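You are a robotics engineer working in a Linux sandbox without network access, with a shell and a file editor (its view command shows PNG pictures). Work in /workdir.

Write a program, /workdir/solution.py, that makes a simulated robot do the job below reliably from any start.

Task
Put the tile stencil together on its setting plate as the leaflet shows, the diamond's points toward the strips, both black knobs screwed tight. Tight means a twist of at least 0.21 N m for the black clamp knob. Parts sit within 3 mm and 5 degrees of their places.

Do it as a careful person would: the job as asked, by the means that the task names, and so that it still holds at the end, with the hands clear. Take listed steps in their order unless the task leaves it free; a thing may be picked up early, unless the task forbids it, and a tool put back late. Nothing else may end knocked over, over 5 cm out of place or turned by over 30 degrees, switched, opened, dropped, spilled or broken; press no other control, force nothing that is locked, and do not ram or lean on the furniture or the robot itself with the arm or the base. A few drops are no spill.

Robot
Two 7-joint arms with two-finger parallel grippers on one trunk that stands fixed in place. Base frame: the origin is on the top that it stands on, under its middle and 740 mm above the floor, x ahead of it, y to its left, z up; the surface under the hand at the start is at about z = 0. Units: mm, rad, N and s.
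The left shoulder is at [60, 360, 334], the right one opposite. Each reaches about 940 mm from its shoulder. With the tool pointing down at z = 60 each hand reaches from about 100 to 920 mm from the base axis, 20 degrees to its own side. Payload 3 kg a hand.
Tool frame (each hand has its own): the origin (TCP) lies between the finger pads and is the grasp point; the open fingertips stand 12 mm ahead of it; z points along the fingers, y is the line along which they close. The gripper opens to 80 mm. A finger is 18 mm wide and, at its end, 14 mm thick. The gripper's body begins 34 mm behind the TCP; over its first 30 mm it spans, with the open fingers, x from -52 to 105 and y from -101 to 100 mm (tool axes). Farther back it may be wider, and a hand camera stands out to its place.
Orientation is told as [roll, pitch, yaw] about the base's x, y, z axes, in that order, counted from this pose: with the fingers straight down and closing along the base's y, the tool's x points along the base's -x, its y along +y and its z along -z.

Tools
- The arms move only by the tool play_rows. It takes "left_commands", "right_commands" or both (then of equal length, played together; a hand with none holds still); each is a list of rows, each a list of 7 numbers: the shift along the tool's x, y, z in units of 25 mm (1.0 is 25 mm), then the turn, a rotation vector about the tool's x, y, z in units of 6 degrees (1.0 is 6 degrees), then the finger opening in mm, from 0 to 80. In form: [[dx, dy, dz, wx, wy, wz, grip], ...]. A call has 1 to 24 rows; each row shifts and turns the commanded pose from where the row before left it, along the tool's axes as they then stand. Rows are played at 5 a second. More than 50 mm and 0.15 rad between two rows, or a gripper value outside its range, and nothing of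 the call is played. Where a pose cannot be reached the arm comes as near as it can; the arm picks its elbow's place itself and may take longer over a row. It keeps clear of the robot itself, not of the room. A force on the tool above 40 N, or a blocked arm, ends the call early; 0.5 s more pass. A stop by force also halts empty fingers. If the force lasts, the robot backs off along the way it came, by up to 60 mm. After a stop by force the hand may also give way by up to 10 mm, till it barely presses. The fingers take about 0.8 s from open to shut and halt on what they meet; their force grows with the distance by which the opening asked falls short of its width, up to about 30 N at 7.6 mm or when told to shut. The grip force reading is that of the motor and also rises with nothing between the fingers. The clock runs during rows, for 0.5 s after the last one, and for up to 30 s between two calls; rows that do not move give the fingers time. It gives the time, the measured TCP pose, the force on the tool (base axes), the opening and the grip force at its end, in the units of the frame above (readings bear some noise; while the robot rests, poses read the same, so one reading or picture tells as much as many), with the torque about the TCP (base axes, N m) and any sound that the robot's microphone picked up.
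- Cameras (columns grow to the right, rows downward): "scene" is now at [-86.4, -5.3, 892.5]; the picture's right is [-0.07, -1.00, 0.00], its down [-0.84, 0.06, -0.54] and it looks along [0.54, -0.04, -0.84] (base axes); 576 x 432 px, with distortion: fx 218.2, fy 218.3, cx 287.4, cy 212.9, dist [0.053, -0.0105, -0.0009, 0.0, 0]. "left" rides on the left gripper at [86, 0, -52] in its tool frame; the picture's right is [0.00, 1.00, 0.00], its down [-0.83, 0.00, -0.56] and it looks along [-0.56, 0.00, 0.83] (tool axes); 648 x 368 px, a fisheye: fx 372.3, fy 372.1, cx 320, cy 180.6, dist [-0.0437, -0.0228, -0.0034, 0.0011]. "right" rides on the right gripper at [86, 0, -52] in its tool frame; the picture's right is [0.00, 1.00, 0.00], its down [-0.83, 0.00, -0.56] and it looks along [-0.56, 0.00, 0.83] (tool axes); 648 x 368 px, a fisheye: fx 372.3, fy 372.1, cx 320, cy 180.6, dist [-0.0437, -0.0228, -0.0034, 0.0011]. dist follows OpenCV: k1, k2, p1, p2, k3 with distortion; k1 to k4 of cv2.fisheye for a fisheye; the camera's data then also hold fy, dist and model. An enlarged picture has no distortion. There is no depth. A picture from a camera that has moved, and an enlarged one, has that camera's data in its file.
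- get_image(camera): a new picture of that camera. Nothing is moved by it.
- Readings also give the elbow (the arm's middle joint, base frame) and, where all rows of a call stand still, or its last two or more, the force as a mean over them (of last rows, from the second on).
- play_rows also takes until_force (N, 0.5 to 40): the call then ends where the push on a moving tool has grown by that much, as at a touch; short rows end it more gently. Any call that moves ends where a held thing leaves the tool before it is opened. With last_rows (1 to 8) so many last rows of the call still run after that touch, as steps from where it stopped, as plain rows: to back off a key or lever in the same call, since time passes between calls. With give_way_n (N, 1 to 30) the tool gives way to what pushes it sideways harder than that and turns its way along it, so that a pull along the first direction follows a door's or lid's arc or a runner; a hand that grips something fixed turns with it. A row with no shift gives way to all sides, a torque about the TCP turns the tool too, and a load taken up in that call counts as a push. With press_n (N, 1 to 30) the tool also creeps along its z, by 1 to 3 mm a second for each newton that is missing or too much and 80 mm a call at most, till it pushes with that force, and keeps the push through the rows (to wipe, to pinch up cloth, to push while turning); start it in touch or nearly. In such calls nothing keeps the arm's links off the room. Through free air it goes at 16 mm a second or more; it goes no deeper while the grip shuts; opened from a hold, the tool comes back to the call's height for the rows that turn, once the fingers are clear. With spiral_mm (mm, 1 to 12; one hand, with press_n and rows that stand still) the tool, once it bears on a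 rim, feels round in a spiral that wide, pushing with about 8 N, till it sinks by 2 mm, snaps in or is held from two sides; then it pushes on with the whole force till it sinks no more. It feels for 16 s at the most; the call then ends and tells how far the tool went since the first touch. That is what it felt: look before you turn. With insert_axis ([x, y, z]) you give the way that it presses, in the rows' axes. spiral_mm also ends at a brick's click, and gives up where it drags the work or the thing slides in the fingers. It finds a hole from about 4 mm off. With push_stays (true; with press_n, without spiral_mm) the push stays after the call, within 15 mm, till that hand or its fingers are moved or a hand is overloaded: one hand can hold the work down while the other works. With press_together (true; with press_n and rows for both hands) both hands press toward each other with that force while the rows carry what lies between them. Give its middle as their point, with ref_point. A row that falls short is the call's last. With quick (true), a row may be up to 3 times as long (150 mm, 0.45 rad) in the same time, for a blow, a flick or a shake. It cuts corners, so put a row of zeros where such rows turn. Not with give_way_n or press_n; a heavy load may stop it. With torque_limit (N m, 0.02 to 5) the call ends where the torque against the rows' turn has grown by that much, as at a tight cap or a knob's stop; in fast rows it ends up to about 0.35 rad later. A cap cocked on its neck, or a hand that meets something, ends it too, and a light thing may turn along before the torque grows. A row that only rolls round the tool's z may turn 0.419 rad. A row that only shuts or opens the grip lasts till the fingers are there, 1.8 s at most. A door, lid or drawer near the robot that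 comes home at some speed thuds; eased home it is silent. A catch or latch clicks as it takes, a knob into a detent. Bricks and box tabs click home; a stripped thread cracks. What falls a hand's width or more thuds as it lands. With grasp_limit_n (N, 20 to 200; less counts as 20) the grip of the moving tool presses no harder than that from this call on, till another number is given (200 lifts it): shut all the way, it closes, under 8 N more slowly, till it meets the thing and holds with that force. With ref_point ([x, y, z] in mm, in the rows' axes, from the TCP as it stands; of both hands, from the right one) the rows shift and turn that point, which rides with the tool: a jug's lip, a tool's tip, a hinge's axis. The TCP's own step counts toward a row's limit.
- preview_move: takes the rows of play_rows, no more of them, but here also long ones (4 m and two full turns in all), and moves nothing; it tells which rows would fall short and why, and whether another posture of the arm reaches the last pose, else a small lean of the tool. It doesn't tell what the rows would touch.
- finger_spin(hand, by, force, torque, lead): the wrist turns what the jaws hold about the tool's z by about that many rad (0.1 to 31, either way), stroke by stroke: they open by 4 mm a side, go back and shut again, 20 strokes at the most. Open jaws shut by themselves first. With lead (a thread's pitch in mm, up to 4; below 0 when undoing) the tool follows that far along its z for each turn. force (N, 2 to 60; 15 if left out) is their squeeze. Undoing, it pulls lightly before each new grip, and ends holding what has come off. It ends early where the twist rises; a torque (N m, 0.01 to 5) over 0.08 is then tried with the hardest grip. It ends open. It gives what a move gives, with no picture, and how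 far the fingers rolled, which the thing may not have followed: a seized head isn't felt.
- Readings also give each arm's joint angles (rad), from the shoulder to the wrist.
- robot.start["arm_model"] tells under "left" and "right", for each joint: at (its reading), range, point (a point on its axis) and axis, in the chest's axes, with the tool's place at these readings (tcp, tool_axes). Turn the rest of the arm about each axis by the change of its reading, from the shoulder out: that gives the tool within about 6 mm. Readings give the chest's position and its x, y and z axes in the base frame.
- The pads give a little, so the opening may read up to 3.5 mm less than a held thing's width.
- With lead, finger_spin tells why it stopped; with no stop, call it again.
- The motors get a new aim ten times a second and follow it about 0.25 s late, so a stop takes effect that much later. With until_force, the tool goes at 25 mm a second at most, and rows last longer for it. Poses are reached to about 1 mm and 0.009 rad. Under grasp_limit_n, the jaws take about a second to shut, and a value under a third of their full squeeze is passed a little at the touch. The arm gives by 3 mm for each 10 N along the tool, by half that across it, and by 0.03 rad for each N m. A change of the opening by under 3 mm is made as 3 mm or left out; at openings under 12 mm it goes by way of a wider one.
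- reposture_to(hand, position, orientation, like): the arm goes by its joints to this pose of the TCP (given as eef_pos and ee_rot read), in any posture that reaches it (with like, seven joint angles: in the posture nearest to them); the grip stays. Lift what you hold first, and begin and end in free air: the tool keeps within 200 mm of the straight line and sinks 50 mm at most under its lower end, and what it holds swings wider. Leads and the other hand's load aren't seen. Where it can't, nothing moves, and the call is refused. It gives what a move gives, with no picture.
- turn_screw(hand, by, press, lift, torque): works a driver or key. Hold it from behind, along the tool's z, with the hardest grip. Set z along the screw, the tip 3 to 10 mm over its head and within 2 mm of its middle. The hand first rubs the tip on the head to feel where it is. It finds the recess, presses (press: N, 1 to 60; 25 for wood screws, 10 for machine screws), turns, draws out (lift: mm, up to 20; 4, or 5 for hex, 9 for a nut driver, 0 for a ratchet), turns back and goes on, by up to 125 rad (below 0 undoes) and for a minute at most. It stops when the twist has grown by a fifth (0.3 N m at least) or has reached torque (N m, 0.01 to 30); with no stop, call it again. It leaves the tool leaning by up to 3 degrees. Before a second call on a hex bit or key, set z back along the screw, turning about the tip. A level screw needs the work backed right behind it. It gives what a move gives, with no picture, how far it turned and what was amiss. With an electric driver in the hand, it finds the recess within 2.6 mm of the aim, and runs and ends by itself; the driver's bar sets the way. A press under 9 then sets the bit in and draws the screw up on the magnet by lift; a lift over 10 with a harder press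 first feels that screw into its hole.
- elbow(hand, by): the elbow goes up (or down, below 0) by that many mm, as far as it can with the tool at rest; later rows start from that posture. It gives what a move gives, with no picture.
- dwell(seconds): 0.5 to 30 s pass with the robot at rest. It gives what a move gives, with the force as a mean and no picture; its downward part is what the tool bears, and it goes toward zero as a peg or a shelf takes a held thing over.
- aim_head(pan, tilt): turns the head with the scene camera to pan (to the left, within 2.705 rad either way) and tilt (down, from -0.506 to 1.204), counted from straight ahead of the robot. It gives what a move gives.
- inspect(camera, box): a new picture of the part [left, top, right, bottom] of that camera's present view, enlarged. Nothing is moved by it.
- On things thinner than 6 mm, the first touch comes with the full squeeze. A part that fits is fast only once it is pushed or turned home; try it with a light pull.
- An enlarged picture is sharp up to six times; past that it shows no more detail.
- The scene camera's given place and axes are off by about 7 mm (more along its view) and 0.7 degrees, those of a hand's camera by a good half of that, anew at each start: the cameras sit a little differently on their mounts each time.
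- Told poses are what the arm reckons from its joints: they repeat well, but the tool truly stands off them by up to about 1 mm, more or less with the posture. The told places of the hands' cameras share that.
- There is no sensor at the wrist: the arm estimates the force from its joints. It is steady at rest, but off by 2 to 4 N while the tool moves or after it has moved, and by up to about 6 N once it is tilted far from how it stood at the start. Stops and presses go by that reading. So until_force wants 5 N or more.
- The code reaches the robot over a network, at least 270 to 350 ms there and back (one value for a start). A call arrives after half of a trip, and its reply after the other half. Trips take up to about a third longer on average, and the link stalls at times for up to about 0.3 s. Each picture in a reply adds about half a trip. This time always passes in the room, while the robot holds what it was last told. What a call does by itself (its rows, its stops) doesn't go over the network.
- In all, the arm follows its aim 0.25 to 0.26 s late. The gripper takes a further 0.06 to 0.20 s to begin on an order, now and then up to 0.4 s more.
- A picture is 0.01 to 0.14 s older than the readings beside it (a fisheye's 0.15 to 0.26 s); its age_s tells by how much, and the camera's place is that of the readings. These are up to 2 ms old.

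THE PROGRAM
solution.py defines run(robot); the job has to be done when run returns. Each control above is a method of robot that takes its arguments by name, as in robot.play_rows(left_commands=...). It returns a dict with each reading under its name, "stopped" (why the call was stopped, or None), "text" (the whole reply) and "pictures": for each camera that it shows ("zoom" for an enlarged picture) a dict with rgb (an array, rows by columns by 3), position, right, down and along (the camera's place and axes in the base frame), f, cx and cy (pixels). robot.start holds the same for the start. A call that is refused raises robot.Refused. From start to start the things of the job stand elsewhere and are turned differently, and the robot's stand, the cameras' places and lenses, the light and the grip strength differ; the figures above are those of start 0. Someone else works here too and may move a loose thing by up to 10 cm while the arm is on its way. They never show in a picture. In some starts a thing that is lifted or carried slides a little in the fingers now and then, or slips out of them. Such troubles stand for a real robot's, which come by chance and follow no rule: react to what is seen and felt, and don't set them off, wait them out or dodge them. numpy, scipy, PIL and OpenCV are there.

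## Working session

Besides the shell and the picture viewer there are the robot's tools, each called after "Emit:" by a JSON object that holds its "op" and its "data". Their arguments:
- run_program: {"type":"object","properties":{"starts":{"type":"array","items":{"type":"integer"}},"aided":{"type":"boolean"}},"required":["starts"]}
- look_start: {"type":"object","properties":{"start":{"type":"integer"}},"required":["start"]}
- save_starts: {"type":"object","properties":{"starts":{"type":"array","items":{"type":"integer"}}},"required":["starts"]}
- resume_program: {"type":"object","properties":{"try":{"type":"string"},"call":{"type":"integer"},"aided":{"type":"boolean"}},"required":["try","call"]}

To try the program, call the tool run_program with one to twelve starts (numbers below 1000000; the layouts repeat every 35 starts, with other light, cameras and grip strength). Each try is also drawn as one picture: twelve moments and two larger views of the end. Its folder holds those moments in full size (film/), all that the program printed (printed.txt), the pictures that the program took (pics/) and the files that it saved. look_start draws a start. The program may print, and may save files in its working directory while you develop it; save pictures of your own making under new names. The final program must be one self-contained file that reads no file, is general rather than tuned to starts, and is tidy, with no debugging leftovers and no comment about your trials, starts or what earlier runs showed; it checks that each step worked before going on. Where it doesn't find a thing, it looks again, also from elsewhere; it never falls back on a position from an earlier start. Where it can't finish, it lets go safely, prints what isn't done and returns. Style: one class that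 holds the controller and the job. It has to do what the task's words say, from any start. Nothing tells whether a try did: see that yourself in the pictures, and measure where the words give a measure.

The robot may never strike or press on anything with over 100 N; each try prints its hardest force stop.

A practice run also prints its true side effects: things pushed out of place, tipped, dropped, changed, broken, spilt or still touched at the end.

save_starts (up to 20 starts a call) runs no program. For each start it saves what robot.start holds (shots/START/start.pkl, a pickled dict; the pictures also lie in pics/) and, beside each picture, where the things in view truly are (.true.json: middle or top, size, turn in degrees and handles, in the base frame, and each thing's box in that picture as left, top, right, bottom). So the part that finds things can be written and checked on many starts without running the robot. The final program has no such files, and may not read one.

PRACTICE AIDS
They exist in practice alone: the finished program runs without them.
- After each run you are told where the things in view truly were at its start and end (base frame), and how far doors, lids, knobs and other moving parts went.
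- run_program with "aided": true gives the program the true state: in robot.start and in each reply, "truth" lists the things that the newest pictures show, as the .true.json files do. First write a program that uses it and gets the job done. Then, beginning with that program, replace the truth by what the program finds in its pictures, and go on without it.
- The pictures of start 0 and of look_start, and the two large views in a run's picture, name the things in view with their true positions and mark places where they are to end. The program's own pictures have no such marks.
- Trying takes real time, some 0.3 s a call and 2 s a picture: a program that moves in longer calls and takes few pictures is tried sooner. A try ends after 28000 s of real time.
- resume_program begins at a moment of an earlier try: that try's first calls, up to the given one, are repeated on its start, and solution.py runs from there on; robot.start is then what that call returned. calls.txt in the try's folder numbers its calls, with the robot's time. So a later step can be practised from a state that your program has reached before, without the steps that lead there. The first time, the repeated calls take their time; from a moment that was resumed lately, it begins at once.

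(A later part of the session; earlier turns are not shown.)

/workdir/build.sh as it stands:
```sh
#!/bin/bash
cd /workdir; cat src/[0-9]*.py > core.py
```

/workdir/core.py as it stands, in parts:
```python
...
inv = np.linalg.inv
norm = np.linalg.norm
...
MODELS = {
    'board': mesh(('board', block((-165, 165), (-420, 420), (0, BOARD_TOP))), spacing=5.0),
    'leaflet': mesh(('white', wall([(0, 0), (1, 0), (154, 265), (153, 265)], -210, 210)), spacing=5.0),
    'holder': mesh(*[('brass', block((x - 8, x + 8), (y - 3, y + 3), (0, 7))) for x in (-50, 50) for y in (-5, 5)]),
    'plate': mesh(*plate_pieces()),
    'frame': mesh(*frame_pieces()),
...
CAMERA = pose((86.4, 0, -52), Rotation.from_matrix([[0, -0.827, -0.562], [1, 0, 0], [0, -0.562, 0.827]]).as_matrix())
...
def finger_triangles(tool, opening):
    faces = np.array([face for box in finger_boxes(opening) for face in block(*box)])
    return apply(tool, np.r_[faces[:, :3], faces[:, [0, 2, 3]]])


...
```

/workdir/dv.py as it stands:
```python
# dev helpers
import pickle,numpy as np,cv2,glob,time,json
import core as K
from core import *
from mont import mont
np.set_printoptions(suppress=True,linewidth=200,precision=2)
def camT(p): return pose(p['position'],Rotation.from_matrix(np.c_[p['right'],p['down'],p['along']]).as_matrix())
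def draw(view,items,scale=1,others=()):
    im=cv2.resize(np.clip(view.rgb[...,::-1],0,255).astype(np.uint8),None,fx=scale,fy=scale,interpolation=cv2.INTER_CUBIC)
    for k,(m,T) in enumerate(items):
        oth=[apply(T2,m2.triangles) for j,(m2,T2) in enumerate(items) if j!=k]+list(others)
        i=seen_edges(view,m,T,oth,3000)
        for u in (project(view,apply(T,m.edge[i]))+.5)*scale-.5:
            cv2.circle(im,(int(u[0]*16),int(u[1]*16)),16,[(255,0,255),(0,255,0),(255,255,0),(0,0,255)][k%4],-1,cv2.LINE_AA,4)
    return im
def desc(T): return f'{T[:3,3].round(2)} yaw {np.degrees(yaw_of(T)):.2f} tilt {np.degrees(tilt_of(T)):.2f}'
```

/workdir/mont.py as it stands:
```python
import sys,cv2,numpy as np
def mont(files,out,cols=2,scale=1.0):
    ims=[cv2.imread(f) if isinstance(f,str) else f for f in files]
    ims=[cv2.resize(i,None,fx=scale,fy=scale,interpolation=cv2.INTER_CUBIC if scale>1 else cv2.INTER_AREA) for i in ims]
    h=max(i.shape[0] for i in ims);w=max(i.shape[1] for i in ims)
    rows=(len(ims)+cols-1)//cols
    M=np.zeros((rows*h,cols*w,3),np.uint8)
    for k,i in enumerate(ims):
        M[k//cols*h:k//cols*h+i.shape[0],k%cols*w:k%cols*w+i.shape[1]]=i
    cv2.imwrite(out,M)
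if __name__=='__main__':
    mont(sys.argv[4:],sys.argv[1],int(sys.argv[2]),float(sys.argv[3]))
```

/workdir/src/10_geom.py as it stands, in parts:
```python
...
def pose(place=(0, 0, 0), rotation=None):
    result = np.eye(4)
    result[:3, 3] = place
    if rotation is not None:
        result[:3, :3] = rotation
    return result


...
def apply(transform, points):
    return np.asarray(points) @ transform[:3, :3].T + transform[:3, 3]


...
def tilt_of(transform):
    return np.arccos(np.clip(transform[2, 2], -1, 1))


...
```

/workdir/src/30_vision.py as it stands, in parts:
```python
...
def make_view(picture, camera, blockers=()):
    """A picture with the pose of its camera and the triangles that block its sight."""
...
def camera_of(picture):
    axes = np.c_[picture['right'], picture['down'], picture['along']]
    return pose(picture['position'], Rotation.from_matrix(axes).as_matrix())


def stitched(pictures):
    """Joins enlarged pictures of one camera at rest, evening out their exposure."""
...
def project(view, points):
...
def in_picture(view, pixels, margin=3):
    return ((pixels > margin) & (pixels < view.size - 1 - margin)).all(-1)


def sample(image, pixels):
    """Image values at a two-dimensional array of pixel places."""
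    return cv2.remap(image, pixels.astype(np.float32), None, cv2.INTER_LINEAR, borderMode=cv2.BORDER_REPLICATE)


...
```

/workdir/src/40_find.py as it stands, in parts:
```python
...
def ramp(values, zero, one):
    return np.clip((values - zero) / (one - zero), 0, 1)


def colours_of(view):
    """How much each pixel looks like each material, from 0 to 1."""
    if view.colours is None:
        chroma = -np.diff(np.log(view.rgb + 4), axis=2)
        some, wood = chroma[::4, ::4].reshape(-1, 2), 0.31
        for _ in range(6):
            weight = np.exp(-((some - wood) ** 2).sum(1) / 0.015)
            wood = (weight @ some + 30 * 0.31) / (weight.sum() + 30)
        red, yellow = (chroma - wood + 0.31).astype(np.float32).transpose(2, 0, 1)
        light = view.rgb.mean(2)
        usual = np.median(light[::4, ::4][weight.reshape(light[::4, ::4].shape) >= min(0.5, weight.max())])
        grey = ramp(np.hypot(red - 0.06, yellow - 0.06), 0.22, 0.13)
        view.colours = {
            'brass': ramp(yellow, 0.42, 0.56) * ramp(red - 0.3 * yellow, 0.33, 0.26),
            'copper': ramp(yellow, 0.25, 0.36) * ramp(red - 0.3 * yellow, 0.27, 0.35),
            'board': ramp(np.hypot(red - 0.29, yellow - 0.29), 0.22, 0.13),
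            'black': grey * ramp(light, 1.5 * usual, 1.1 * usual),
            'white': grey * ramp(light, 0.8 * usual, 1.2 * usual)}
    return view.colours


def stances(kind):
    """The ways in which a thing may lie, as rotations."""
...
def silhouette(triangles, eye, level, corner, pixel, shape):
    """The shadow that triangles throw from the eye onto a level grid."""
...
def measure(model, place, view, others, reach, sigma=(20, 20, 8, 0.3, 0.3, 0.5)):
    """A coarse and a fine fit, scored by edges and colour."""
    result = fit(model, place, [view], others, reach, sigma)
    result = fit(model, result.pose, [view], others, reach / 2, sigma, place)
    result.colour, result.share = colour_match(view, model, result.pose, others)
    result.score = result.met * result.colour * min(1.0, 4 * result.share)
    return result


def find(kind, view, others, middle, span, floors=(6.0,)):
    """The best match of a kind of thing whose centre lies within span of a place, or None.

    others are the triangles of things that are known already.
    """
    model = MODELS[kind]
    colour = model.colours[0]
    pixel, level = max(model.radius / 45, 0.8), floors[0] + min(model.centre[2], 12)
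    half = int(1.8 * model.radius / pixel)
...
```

```bash
cd /workdir && python3 - <<'E'
s=open('src/40_find.py').read()
a=s.index('def find(')
s=s[:a]+'''def new_thing(kind, place):
    return Record(kind=kind, model=MODELS[kind], pose=place, placed=False)


def centre_of(thing):
    return apply(thing.pose, thing.model.centre)


def triangles_in(things):
    return [apply(thing.pose, thing.model.triangles) for thing in things]


def propose(kind, view, known, middle, span, floors):
    """Rough poses of a kind of thing that cover patches of its colour, the best first."""
    model = MODELS[kind]
    colour = model.colours[0]
    pixel, level = max(model.radius / 45, 0.8), floors[0] + model.centre[2]
    half = int(1.8 * model.radius / pixel)
    reach = np.broadcast_to(span, 2) + half * pixel
    corner = middle[:2] - reach
    grid = np.meshgrid(*(np.arange(low, low + 2 * size, pixel) for low, size in zip(corner, reach)))
    pixels = project(view, np.dstack([*grid, np.full_like(grid[0], level)]))
    field = sample(colours_of(view)[colour], pixels) * in_picture(view, pixels)
    cover = triangles_in(t for t in known if t.kind not in ('board', 'plate')) + view.blockers
    if cover:
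        taken = silhouette(np.concatenate(cover), view.eye, level, corner, pixel, field.shape)
        field *= 1 - cv2.dilate(taken, np.ones((3, 3)))
    patches = cv2.morphologyEx((field > 0.5).astype(np.uint8), cv2.MORPH_CLOSE, np.ones((7, 7)))
    field = np.pad(field.astype(np.float32), half)
    proposals = []
    for left, top, width, height, area in cv2.connectedComponentsWithStats(patches)[2][1:]:
        if np.hypot(width, height) * pixel < 0.8 * model.radius or area < 60:
            continue
        spot = corner + pixel * np.array([left + width / 2, top + height / 2])
        window = field[top:top + height + 2 * half, left:left + width + 2 * half]
        for rotation, floor in itertools.product(stances(kind), floors):
            centre = rotation @ model.centre
            z = floor + centre[2] - (model.corners @ rotation[2]).min()
            ratio = (view.eye[2] - z) / (view.eye[2] - level)
            place = pose(view.eye + ratio * (np.r_[spot, level] - view.eye) - centre, rotation)
            inside = silhouette(apply(place, model.triangles[model.colours == colour]), view.eye, level,
                                spot - half * pixel, pixel, (2 * half + 1,) * 2)
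            band = cv2.dilate(inside, np.ones((7, 7))) - inside
            template = inside / np.float32(inside.sum() + 1) - band / np.float32(band.sum() + 1)
            _, best, _, at = cv2.minMaxLoc(cv2.matchTemplate(window, template.astype(np.float32), cv2.TM_CCORR))
            place[:2, 3] += ratio * (corner + pixel * (np.array([left, top]) + at) - spot)
            if best > 0.2 and (np.abs(apply(place, model.centre) - middle)[:2] < span).all():
                proposals.append((-best, len(proposals), place))
    return [place for _, _, place in sorted(proposals)]


def find(kind, view, known, middle, span, floors=(6.0,), guesses=()):
    """The best match of a kind of thing within span of a place that no known thing accounts for."""
    model, others = MODELS[kind], triangles_in(t for t in known if t.kind != 'board')
    best = Record(pose=None, score=0.0)
    for place in [*guesses, *propose(kind, view, known, np.array(middle, float), span, floors)[:10]]:
        result = measure(model, place, view, others, max(3.0, model.radius / 18))
        result.score *= 1.1 if np.sin(2 * tilt_of(result.pose)) ** 2 < 0.02 else 1.0
        centre = apply(result.pose, model.centre)
        if result.score > best.score and all(t.kind != kind or norm(centre_of(t) - centre) > 15 for t in known):
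            best = result
    return best
'''
open('src/40_find.py','w').write(s)
E
./build.sh; cat > t2.py <<'E'
from dv import *
import sys
NAME={'setting plate':'plate','stencil frame':'frame','brass ring':'ring','copper diamond':'diamond','stencil handle':'handle','black clamp knob':'knob'}
KIT=['board','leaflet','plate','frame','handle']+['brass strip']*2+['copper strip']*2+['ring']*4+['diamond']+['knob']*2
for s in map(int,sys.argv[1:]):
    d=pickle.load(open(f'runs/008_start{s}/data.pkl','rb'))
    st=stitched(d['tiles']);v=make_view(st,camera_of(st));known=[];wide=make_view(d['scene'],camera_of(d['scene']));line='';t0=time.time()
    for n,k in enumerate(KIT+['ring','diamond','knob','brass strip','copper strip']):
        if k=='leaflet': r=find(k,wide,known,(620,100,0),(150,400),(0.,))
        else: r=find(k,v,known,(380,50,0),(300,560),(0.,) if k=='board' else (6.,))
        if r.pose is None: continue
        c=apply(r.pose,MODELS[k].centre);tr=[x for x in d['truth'] if NAME.get(x['name'],x['name'])==k]
        x=min(tr,key=lambda x:norm(c-x['centre'])) if tr else None
        line+=f'{"EXTRA " if n>=len(KIT) else ""}{k} {r.score:.2f} '+(str(c.round().astype(int)) if x is None else f"d{norm((c-x['centre'])[:2]):.0f}")+(f' t{np.degrees(tilt_of(r.pose)):.0f}/{x["tilt"]}' if x and abs(np.degrees(tilt_of(r.pose))-x['tilt'])>4 else '')+'; '
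        if r.score>.15 and n<len(KIT): known.append(new_thing(k,r.pose))
    print(s,f'{time.time()-t0:.0f}s',line)
    line=''
    for p in d['shots']:
        cam=camera_of(p);tool=cam@inv(CAMERA);v=make_view(p,cam,[finger_triangles(tool,80)]);x=p['thing'];k=NAME.get(x['name'],x['name'])
        t=time.time();r=find(k,v,[],np.array(x['centre'])+np.random.uniform(-10,10,3),25)
        if r.pose is None: line+=f'{k} NONE; ';continue
        c=apply(r.pose,MODELS[k].centre)
        line+=f"{k} {r.score:.2f} {(c-x['centre']).round().astype(int)} t{np.degrees(tilt_of(r.pose)):.0f}/{x['tilt']}; "
    print('   hand',line)
E
python3 t2.py 0 3 4 9 13 17 23 24
```

```text
0 14s board 0.53 [360 150   7]; plate 0.70 d9; frame 0.59 d8; handle 0.51 d15; brass strip 0.72 d10; brass strip 0.69 d9; copper strip 0.74 d10; copper strip 0.73 d10; ring 0.84 d10; ring 0.84 d10; ring 0.82 d8; ring 0.78 d7; diamond 0.73 d9; knob 0.67 d7; knob 0.69 d4; EXTRA ring 0.23 d447 t84/0; EXTRA knob 0.32 d445 t139/0; EXTRA brass strip 0.10 d255 t63/0; 
   hand handle 0.43 [-1  0  3] t4/5; brass strip 0.69 [-5 17  2] t13/0; copper strip 0.58 [ 1 -3  3] t5/0; ring NONE; diamond 0.56 [0 0 6] t16/17; knob 0.76 [-1  0  7] t0/0; frame 0.62 [-1  1  8] t6/6; knob 0.74 [-1  0  8] t15/15; 
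3 18s board 0.55 [342 106 -11]; plate 0.69 d12; frame 0.73 d11; handle 0.59 d18; brass strip 0.75 d18; brass strip 0.73 d20; copper strip 0.76 d20; copper strip 0.76 d19; ring 0.87 d13; ring 0.86 d13; ring 0.84 d11; ring 0.79 d12; diamond 0.84 d10; knob 0.78 d14; knob 0.28 d695 t104/180; EXTRA ring 0.20 d409 t20/0; EXTRA knob 0.32 d662 t92/180; EXTRA brass strip 0.11 d220 t103/0; 
   hand handle 0.60 [ 3  3 -7] t1/0; brass strip 0.83 [ 2 -6 -2] t14/0; copper strip 0.82 [ 4 -1 -3] t6/0; ring 0.82 [ 5 -3 -7] t1/0; knob 0.32 [ 5 -3 -5] t159/180; diamond 0.80 [ 5 -3 -7] t0/0; frame 0.66 [ 4 -2 -6] t0/0; 
4 23s board 0.29 [354 140   2]; plate 0.74 d9; frame 0.67 d11; handle 0.56 d15; brass strip 0.67 d11; brass strip 0.66 d12; copper strip 0.70 d11; copper strip 0.70 d12; ring 0.80 d10; ring 0.70 d10; ring 0.63 d11 t17/27; ring 0.59 d10; diamond 0.41 d10 t4/33; knob 0.53 d10; knob 0.61 d9; EXTRA ring 0.25 d377 t27/0; EXTRA knob 0.22 d747 t58/0; EXTRA brass strip 0.10 d245 t116/0; 
   hand handle 0.64 [-3  1 -1] t1/0; brass strip 0.65 [0 2 1] t3/0; copper strip 0.87 [0 5 1] t4/0; ring 0.74 [-2  2 -1] t0/0; ring 0.73 [-1  3 -1] t28/27; ring 0.76 [ 0  4 -2] t21/20; diamond 0.66 [-1  3 -2] t34/33; knob 0.31 [ 13  -1 -17] t34/0; frame 0.66 [-3  2 -1] t0/0; 
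9 21s board 0.52 [344 154   2]; plate 0.77 d9; frame 0.71 d11; handle 0.57 d13 t94/9; brass strip 0.72 d9; brass strip 0.64 d10; copper strip 0.69 d9; copper strip 0.65 d9; ring 0.77 d13; ring 0.75 d11; ring 0.68 d12; ring 0.64 d9; diamond 0.81 d9; knob 0.56 d15 t6/0; knob 0.69 d15; EXTRA ring 0.23 d386 t92/0; EXTRA diamond 0.16 d578 t84/0; EXTRA knob 0.31 d793 t78/0; EXTRA brass strip 0.10 d239 t116/0; 
   hand handle 0.52 [ 2 -7 -2] t8/9; brass strip 0.76 [ 4  3 -1] t9/0; copper strip 0.76 [ 6 -3 -1] t1/0; ring NONE; knob 0.29 [-2 -8  4] t74/0; frame 0.73 [-2 -8 -2] t1/0; diamond 0.81 [-4 -7 -3] t1/0; 
13 23s board 0.47 [351  56   2]; plate 0.75 d5; frame 0.71 d6; handle 0.62 d7; brass strip 0.74 d7; brass strip 0.74 d6; copper strip 0.74 d6; copper strip 0.73 d6; ring 0.62 d7; ring 0.60 d5; ring 0.58 d8; ring 0.56 d7; diamond 0.75 d4 t5/0; knob 0.66 d11; knob 0.58 d8; EXTRA ring 0.27 d408 t91/0; EXTRA knob 0.41 d609 t50/0; EXTRA brass strip 0.11 d249 t101/0; 
   hand handle 0.51 [ 5 -2 -5] t5/6; brass strip 0.70 [ -1 -20   0] t13/0; copper strip 0.86 [ 1 -5  2] t6/0; ring 0.71 [ 4 -6 -5] t0/0; frame 0.64 [ 5 -2 -4] t0/0; diamond 0.56 [ 5 -5 -5] t4/0; knob 0.46 [ 4 -4 -4] t1/0; knob 0.57 [ 5 -5 -6] t12/13; 
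17 22s board 0.54 [348  45  18]; plate 0.74 d6; frame 0.71 d6; handle 0.65 d5; brass strip 0.71 d3; brass strip 0.69 d1; copper strip 0.71 d3; copper strip 0.70 d2; ring 0.83 d9; ring 0.82 d8; ring 0.82 d8; ring 0.81 d9; diamond 0.66 d11; knob 0.63 d11; knob 0.64 d8; EXTRA ring 0.26 d461 t89/0; EXTRA knob 0.17 d725 t105/0; EXTRA brass strip 0.13 d254 t89/0; 
   hand handle 0.62 [ 2  0 -4] t1/0; brass strip 0.86 [ 1 21 -3] t10/0; copper strip 0.74 [ 2 -2 -4] t0/0; ring 0.80 [ 3 -1 -5] t0/0; frame 0.75 [ 2 -1 -4] t0/0; knob 0.74 [ 2 -2 -5] t1/0; diamond 0.72 [ 2 -4 -5] t29/30; 
23 21s board 0.51 [337 149  12]; plate 0.70 d13; frame 0.69 d15; handle 0.59 d9; brass strip 0.77 d12; brass strip 0.74 d11; copper strip 0.76 d12; copper strip 0.75 d12; ring 0.93 d15; ring 0.86 d11; ring 0.86 d13; ring 0.84 d14; diamond 0.84 d13; knob 0.63 d14; knob 0.54 d14; EXTRA ring 0.22 d416 t88/0; EXTRA knob 0.42 d568 t92/0; EXTRA brass strip 0.08 d235 t116/0; 
   hand handle 0.64 [-5 -3  5] t1/0; brass strip 0.84 [-8 -1  3] t12/0; copper strip 0.85 [-4 -5  4] t8/0; ring NONE; ring 0.77 [-5 -1  4] t19/19; diamond 0.75 [-5  0  4] t0/0; frame 0.63 [-5  1  5] t0/0; knob 0.73 [-6  2  4] t1/0; knob 0.58 [-5 -1  4] t58/58; 
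24 18s board 0.52 [367 154   5]; plate 0.72 d11; frame 0.68 d6; handle 0.60 d18; brass strip 0.71 d20; brass strip 0.65 d22; copper strip 0.69 d21; copper strip 0.68 d21; ring 0.87 d8; ring 0.86 d11; ring 0.84 d9; ring 0.71 d7; diamond 0.40 d7 t7/0; knob 0.76 d7; knob 0.66 d3; EXTRA ring 0.18 d432 t93/0; EXTRA knob 0.26 d525 t56/0; EXTRA brass strip 0.10 d259 t86/0; 
   hand brass strip 0.79 [-2 -2 -2] t7/0; copper strip 0.65 [ 2 -4 -2] t6/0; handle 0.57 [-3 -2  4] t1/0; ring 0.82 [-3  0  3] t1/0; frame 0.70 [-4 -2  5] t1/0; diamond 0.71 [-2  0  3] t1/0; knob 0.79 [-3  1  4] t90/90; 
```

```bash
cd /workdir && cat > t3.py <<'E'
from dv import *
def rect(v,img,c,r,z,s=3):
    g=np.stack([*np.meshgrid(np.arange(c[0]+r,c[0]-r,-1/s),np.arange(c[1]+r,c[1]-r,-1/s),indexing='ij')],-1);g=np.dstack([g,np.full(g.shape[:2],z)])
    return sample(img,project(v,g))
def col(v):
    c=colours_of(v);im=np.zeros_like(v.rgb)
    for k,rgb in (('brass',(255,255,0)),('copper',(255,0,0)),('board',(60,30,0)),('black',(0,0,255)),('white',(0,200,200))): im+=c[k][...,None]*rgb
    return np.clip(im,0,255).astype(np.float32)
u8=lambda a:np.ascontiguousarray(a[...,::-1].clip(0,255).astype(np.uint8))
if __name__=='__main__':
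  ims=[]
  for s,c in ((3,(141,-239)),(4,(176,-178)),(24,(137,-185)),(9,(531,465))):
    d=pickle.load(open(f'runs/008_start{s}/data.pkl','rb'));st=stitched(d['tiles']);v=make_view(st,camera_of(st))
    r=120 if s==9 else 45
    ims+=[u8(rect(v,v.rgb,c,r,15,135/r)),u8(rect(v,col(v),c,r,15,135/r))]
  for s,k in ((3,4),(4,7),(9,4)):
    d=pickle.load(open(f'runs/008_start{s}/data.pkl','rb'));p=d['shots'][k];v=make_view(p,camera_of(p));c=p['thing']['centre']
    ims+=[u8(rect(v,v.rgb,c,45,15)),u8(rect(v,col(v),c,45,15))]
  v=make_view(d['scene'],camera_of(d['scene']));ims+=[u8(v.rgb[50:320,150:420]),u8(col(v)[50:320,150:420])]
  mont(ims,'v/m.png',4,1)
E
python3 t3.py
```

```text
(no output)
```

View /workdir/v/m.png

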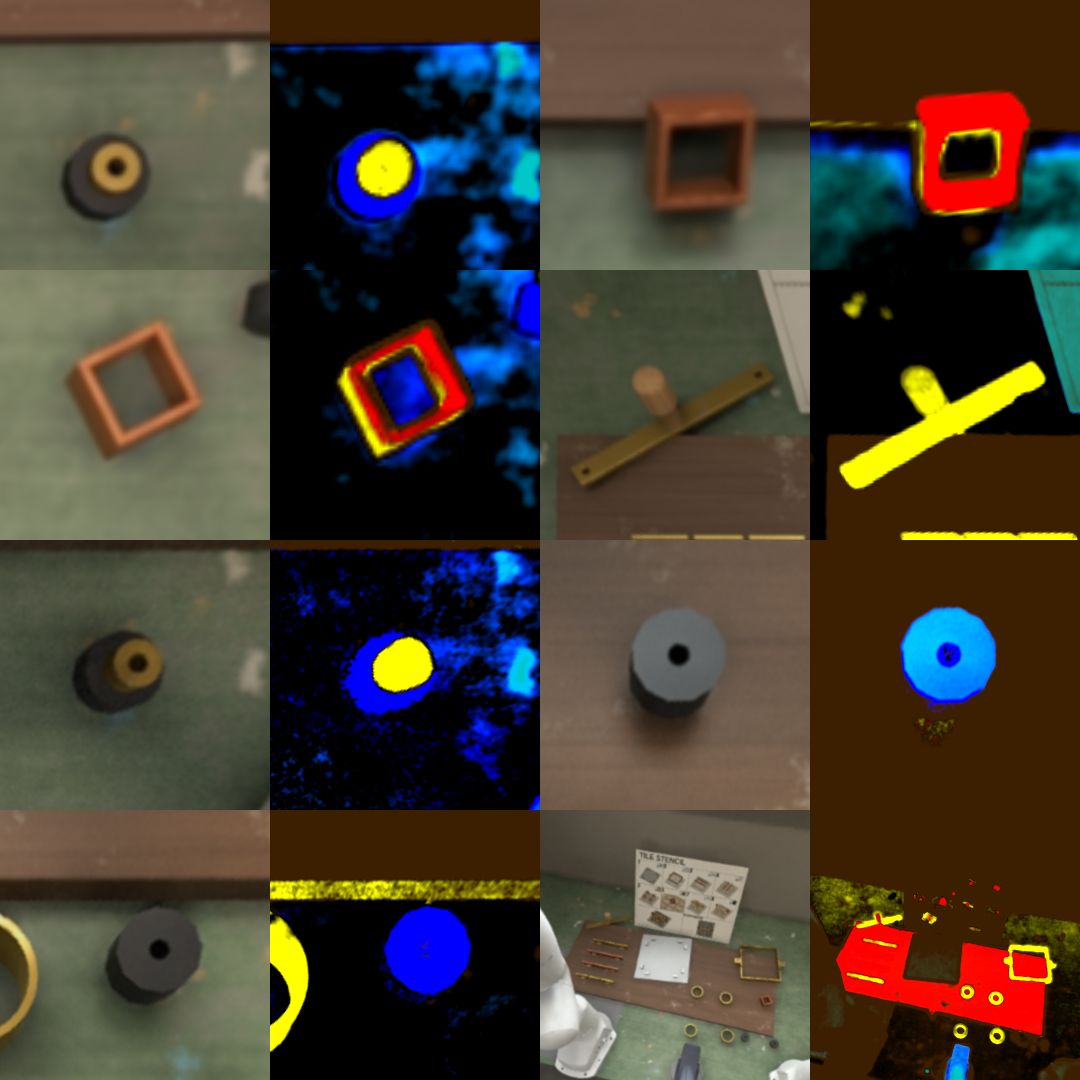

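```bash
cd /workdir && python3 - <<'E'
s=open('src/40_find.py').read()
a=s.index("        chroma = -np.diff");b=s.index("    return view.colours")
s=s[:a]+'''        chroma = -np.diff(np.log(view.rgb + 4), axis=2)
        light = view.rgb.mean(2)
        wood = (np.abs(chroma - 0.3) < 0.13).all(2) & (np.abs(np.diff(chroma)[..., 0]) < 0.1)
        cast = np.median(chroma[wood], 0) - 0.3 if wood.mean() > 0.02 else 0
        usual = np.median(light[wood] if wood.mean() > 0.02 else light)
        red, yellow = (chroma - cast).transpose(2, 0, 1)
        grey = ramp(yellow - red, 0.2, 0.11) * ramp(red, 0.22, 0.14)
        view.colours = {
            'brass': ramp(yellow, 0.41, 0.55) * ramp(red - 0.3 * yellow, 0.33, 0.26),
            'copper': ramp(yellow, 0.25, 0.36) * ramp(red - 0.3 * yellow, 0.25, 0.33),
            'board': ramp(np.hypot(red - 0.29, yellow - 0.29), 0.22, 0.13),
            'black': np.maximum(grey * ramp(light, 1.6 * usual, 1.2 * usual),
                                ramp(light, 0.55 * usual, 0.35 * usual) * ramp(yellow, 0.5, 0.35)),
            'white': grey * ramp(light, 0.8 * usual, 1.2 * usual)}
'''+s[b:]
s=s.replace("""        result.score *= 1.1 if np.sin(2 * tilt_of(result.pose)) ** 2 < 0.02 else 1.0
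""","""        tilt = tilt_of(result.pose)
        result.score *= 1 + 0.08 * (tilt < 0.07) + 0.1 * (tilt < 0.7)
""")
s=s.replace("result.score = result.met * result.colour * min(1.0, 4 * result.share)","result.score = result.met * min(1.0, 1.25 * result.colour) * min(1.0, 4 * result.share)")
open('src/40_find.py','w').write(s)
E
./build.sh; sed -i 's/f"d{norm((c-x\[.centre.\])\[:2\]):.0f}"/(f"d{norm((c-x["centre"])[:2]):.0f}" if n<len(KIT) else str(c.round().astype(int)))/' t2.py; python3 --version; python3 t2.py 0 3 4 9 13 17 23 24
```

```text
Python 3.13.15
0 18s board 0.71 [360 150   7]; plate 0.76 d9; frame 0.66 d8; handle 0.65 d15; brass strip 0.79 d10; brass strip 0.75 d9; copper strip 0.83 d10; copper strip 0.82 d10; ring 0.95 d10; ring 0.94 d10; ring 0.93 d8; ring 0.92 d7; diamond 0.94 d8; knob 0.86 d7; knob 0.86 d4; EXTRA ring 0.28 [601 258  29] t85/0; EXTRA knob 0.39 [648  13  22] t139/0; EXTRA brass strip 0.13 [632 285  15] t63/0; 
   hand handle 0.54 [-2  1  4] t4/5; brass strip 0.79 [-5 17  2] t14/0; copper strip 0.65 [ 3 -2 -3] t4/0; ring NONE; diamond 0.80 [0 0 6] t16/17; knob 0.95 [-1  0  7] t0/0; frame 0.70 [-1  1  8] t6/6; knob 0.84 [-1  0  7] t15/15; 
3 17s board 0.74 [342 106 -11]; plate 0.74 d12; frame 0.80 d11; handle 0.73 d18; brass strip 0.83 d18; brass strip 0.81 d20; copper strip 0.85 d20; copper strip 0.85 d19; ring 0.98 d13; ring 0.95 d13; ring 0.94 d11; ring 0.91 d12; diamond 0.92 d10; knob 0.98 d13; knob 0.35 d692 t70/180; EXTRA ring 0.27 [568 233  25] t20/0; EXTRA knob 0.29 [154 414  21] t65/180; EXTRA brass strip 0.14 [599 248   7] t103/0; 
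   hand handle 0.71 [ 3  3 -7] t1/0; brass strip 0.88 [  1 -15  -3] t14/0; copper strip 0.91 [ 4 -1 -3] t6/0; ring 0.90 [ 5 -3 -7] t1/0; knob 0.75 [ 5 -2 -7] t179/180; diamond 0.87 [ 5 -3 -7] t0/0; frame 0.72 [ 4 -2 -6] t0/0; 
4 17s board 0.40 [356 138  -1]; leaflet 0.83 [611 138 126]; plate 0.80 d9; frame 0.74 d11; handle 0.63 d15; brass strip 0.73 d11; brass strip 0.71 d12; copper strip 0.78 d11; copper strip 0.78 d12; ring 0.91 d10; ring 0.84 d10; ring 0.77 d10; ring 0.73 d11 t17/27; diamond 0.54 d10 t4/33; knob 0.73 d10; knob 0.74 d9; EXTRA knob 0.28 [333 551  19] t58/0; 
   hand handle 0.80 [-3  1 -1] t1/0; brass strip 0.84 [ -4 -15  -1] t16/0; copper strip 0.91 [0 1 2] t6/0; ring 0.87 [-2  2 -1] t0/0; ring 0.81 [-1  3 -1] t28/27; ring 0.84 [ 0  4 -2] t21/20; diamond 0.81 [-1  3 -2] t34/33; knob 0.83 [-3  2 -1] t1/0; frame 0.72 [-3  2 -1] t0/0; 
9 18s board 0.45 [341 167  21]; leaflet 1.10 [608 148 131]; plate 0.83 d9; frame 0.79 d11; handle 0.56 d13 t94/9; brass strip 0.78 d9; brass strip 0.70 d10; copper strip 0.79 d9; copper strip 0.78 d9; ring 0.87 d13; ring 0.86 d11 t14/0; ring 0.86 d11; ring 0.85 d9; diamond 0.87 d9; knob 0.75 d15 t6/0; knob 0.89 d15; EXTRA knob 0.37 [333 599  19] t78/0; 
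   hand handle 0.62 [ 2 -7 -2] t8/9; brass strip 0.86 [  4 -26  -2] t10/0; copper strip 0.82 [ 6 -3 -2] t1/0; ring NONE; knob 0.99 [-3 -7 -2] t1/0; frame 0.80 [-2 -8 -2] t1/0; diamond 0.87 [-4 -7 -3] t1/0; 
13 18s board 0.63 [351  56   2]; leaflet 1.10 [611  53 130]; plate 0.82 d5; frame 0.79 d6; handle 0.72 d7; brass strip 0.81 d7; brass strip 0.80 d5; copper strip 0.82 d6; copper strip 0.82 d6; ring 0.84 d5; ring 0.81 d5; ring 0.79 d8; ring 0.76 d7; diamond 0.86 d4 t5/0; knob 0.75 d7; knob 0.84 d11; EXTRA knob 0.67 [ 663 -191   22] t132/0; 
   hand handle 0.69 [ 5 -2 -5] t5/6; brass strip 0.90 [-1 -6 -2] t12/0; copper strip 0.95 [ 1 -5  1] t6/0; ring 0.78 [ 4 -6 -5] t0/0; frame 0.69 [ 5 -3 -4] t0/0; diamond 0.69 [ 5 -5 -5] t4/0; knob 0.66 [ 4 -4 -5] t1/0; knob 0.73 [ 5 -5 -6] t13/13; 
17 17s board 0.73 [348  45  18]; leaflet 1.09 [607  46 148]; plate 0.80 d6; frame 0.77 d6; handle 0.72 d5; brass strip 0.78 d3; brass strip 0.74 d1; copper strip 0.80 d3; copper strip 0.79 d2; ring 0.92 d9; ring 0.91 d9; ring 0.90 d8; ring 0.90 d8; diamond 0.82 d11; knob 0.78 d11; knob 0.77 d9; EXTRA knob 0.28 [181 468  17] t34/0; 
   hand handle 0.79 [ 2  0 -4] t1/0; brass strip 0.94 [ 1 21 -3] t10/0; copper strip 0.92 [  4 -15  -4] t13/0; ring 0.90 [ 3 -1 -5] t0/0; frame 0.82 [ 2 -1 -4] t0/0; knob 0.90 [ 2 -2 -5] t0/0; diamond 0.84 [ 2 -4 -5] t29/30; 
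23 18s board 0.58 [336 154  17]; plate 0.75 d13; frame 0.76 d15; handle 0.70 d9; brass strip 0.83 d12; brass strip 0.81 d11; copper strip 0.84 d12; copper strip 0.84 d12; ring 1.03 d14; ring 0.95 d14; ring 0.95 d12; ring 0.94 d13; diamond 0.91 d13; knob 0.76 d14; knob 0.60 d14; EXTRA ring 0.27 [589 284  26] t23/0; EXTRA knob 0.33 [161 459  19] t71/0; EXTRA brass strip 0.09 [617 297  16] t116/0; 
   hand handle 0.74 [-5 -3  5] t1/0; brass strip 0.93 [-8 -2  3] t12/0; copper strip 0.91 [-3  5  2] t9/0; ring NONE; ring 0.85 [-5 -1  4] t19/19; diamond 0.81 [-5  0  4] t0/0; frame 0.53 [-1 -4 -1] t1/0; knob 0.84 [-6  2  4] t1/0; knob 0.67 [-5 -1  4] t58/58; 
24 15s board 0.70 [367 154   5]; leaflet 1.08 [627 158 143]; plate 0.78 d11; frame 0.75 d6; handle 0.73 d18; brass strip 0.78 d20; brass strip 0.72 d22; copper strip 0.78 d21; copper strip 0.77 d21; ring 0.96 d8; ring 0.96 d7; ring 0.95 d10; ring 0.94 d9; diamond 0.63 d9 t19/0; knob 0.93 d7; knob 0.73 d3; EXTRA knob 0.23 [680 -67  19] t54/0; 
   hand brass strip 0.82 [-2 18 -1] t7/0; copper strip 0.72 [ 2 -5 -2] t6/0; handle 0.69 [-3 -2  4] t1/0; ring 0.89 [-3  0  3] t1/0; frame 0.77 [-4 -2  5] t1/0; diamond 0.92 [-2  0  3] t1/0; knob 0.76 [-3  1  4] t90/90; 
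```

```bash
cd /workdir && python3 - <<'E'
s=open('src/40_find.py').read()
a=s.index("    field = sample(colours_of(view)[colour], pixels) * in");b=s.index("    patches = ")
s=s[:a]+'''    field = (1.5 * sample(colours_of(view)[colour], pixels) - 0.5) * in_picture(view, pixels)
    cover = triangles_in(t for t in known if t.kind not in ('board', 'plate')) + view.blockers
    if cover:
        taken = silhouette(np.concatenate(cover), view.eye, level, corner, pixel, field.shape)
        field *= 1 - cv2.dilate(taken, np.ones((3, 3)))
'''+s[b:]
s=s.replace("(field > 0.5).astype","(field > 0.25).astype").replace("- band / np.float32(band.sum() + 1)","- 0.6 * band / np.float32(band.sum() + 1)")
s=s.replace("""'white': grey * ramp(light, 0.8 * usual, 1.2 * usual)}""","""'white': ramp(yellow - red, 0.2, 0.11) * ramp(red, 0.26, 0.19) * ramp(light, usual, 1.4 * usual)}""")
open('src/40_find.py','w').write(s)
E
./build.sh; cat > t4.py <<'E'
from t3 import *
ims=[]
for s in (0,3,23):
    d=pickle.load(open(f'runs/008_start{s}/data.pkl','rb'))
    v=make_view(d['scene'],camera_of(d['scene']));ims+=[u8(v.rgb[50:320,130:420]),u8(col(v)[50:320,130:420])]
    r=find('leaflet',v,[],(620,100,0),(150,400),(0.,));print(s,r.score,r.pose is not None and desc(r.pose))
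for s in (3,4,9):
    d=pickle.load(open(f'runs/008_start{s}/data.pkl','rb'));st=stitched(d['tiles']);v=make_view(st,camera_of(st))
    r=find('board',v,[],(380,50,0),(300,560),(0.,));print(s,r.score,desc(r.pose))
    if s==3:
        for T in propose('knob',v,[],np.array([141,-239,0.]),40,(6.,))[:12]:
            r=measure(MODELS['knob'],T,v,[],3);print(desc(T),'->',desc(r.pose),round(r.met,2),round(r.colour,2))
    else: cv2.imwrite(f'v/b{s}.png',draw(v,[(MODELS['board'],r.pose)],1))
mont(ims,'v/m1.png',4,1)
E
python3 t4.py; python3 mont.py v/m.png 1 1 v/m1.png v/b4.png v/b9.png
```

```text
0 0.6072834408049563 [550.74 159.76   2.47] yaw -1.74 tilt 1.98
3 1.0938562549213895 [536.1  120.59 -16.87] yaw 1.85 tilt 2.14
23 1.0982952963366526 [538.5  165.83   3.28] yaw 0.67 tilt 1.76
3 0.7425341153631576 [341.54 106.17 -16.6 ] yaw 0.67 tilt 0.67
[ 117.78 -212.82   13.63] yaw 30.00 tilt 58.00 -> [ 116.61 -213.45   16.58] yaw 28.69 tilt 68.50 0.3 0.41
[ 110.85 -219.75   13.63] yaw 60.00 tilt 58.00 -> [ 109.55 -219.68   14.13] yaw 68.48 tilt 61.60 0.33 0.43
[ 127.97 -233.02    9.38] yaw -150.00 tilt 25.00 -> [ 127.77 -230.35   12.8 ] yaw -145.47 tilt 22.00 0.69 0.5
[ 116.73 -212.82   20.  ] yaw 30.00 tilt 90.00 -> [ 118.05 -216.66   17.26] yaw 33.65 tilt 73.55 0.39 0.28
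[ 130.2  -236.44   20.  ] yaw -150.00 tilt 90.00 -> [ 133.07 -238.04   19.37] yaw -144.84 tilt 92.85 0.45 0.47
[ 125.   -212.53   13.63] yaw 0.00 tilt 58.00 -> [ 123.7  -212.97   13.17] yaw 4.51 tilt 53.47 0.36 0.42
[ 122.77 -222.98   29.45] yaw 30.00 tilt 150.00 -> [ 122.03 -223.49   33.45] yaw 34.26 tilt 155.94 0.56 0.62
[ 133.68 -232.96   20.  ] yaw -120.00 tilt 90.00 -> [ 136.61 -233.62   19.79] yaw -116.29 tilt 91.04 0.46 0.47
[ 110.86 -219.48   20.  ] yaw 60.00 tilt 90.00 -> [ 113.72 -222.26   17.  ] yaw 67.17 tilt 73.32 0.38 0.25
[ 130.24 -230.75    9.38] yaw -120.00 tilt 25.00 -> [ 128.12 -230.32   12.02] yaw -119.79 tilt 21.99 0.68 0.49
[ 121.03 -225.51   29.45] yaw 60.00 tilt 150.00 -> [ 121.38 -223.95   33.43] yaw 60.89 tilt 155.66 0.55 0.61
[ 133.07 -228.68   29.45] yaw -90.00 tilt 150.00 -> [ 133.85 -229.42   28.12] yaw -103.25 tilt 137.76 0.44 0.62
4 0.40398780320962585 [356.12 137.57  -7.15] yaw -0.43 tilt 5.30
9 0.4510878110262671 [341.58 166.13  15.35] yaw -1.45 tilt 6.08
```

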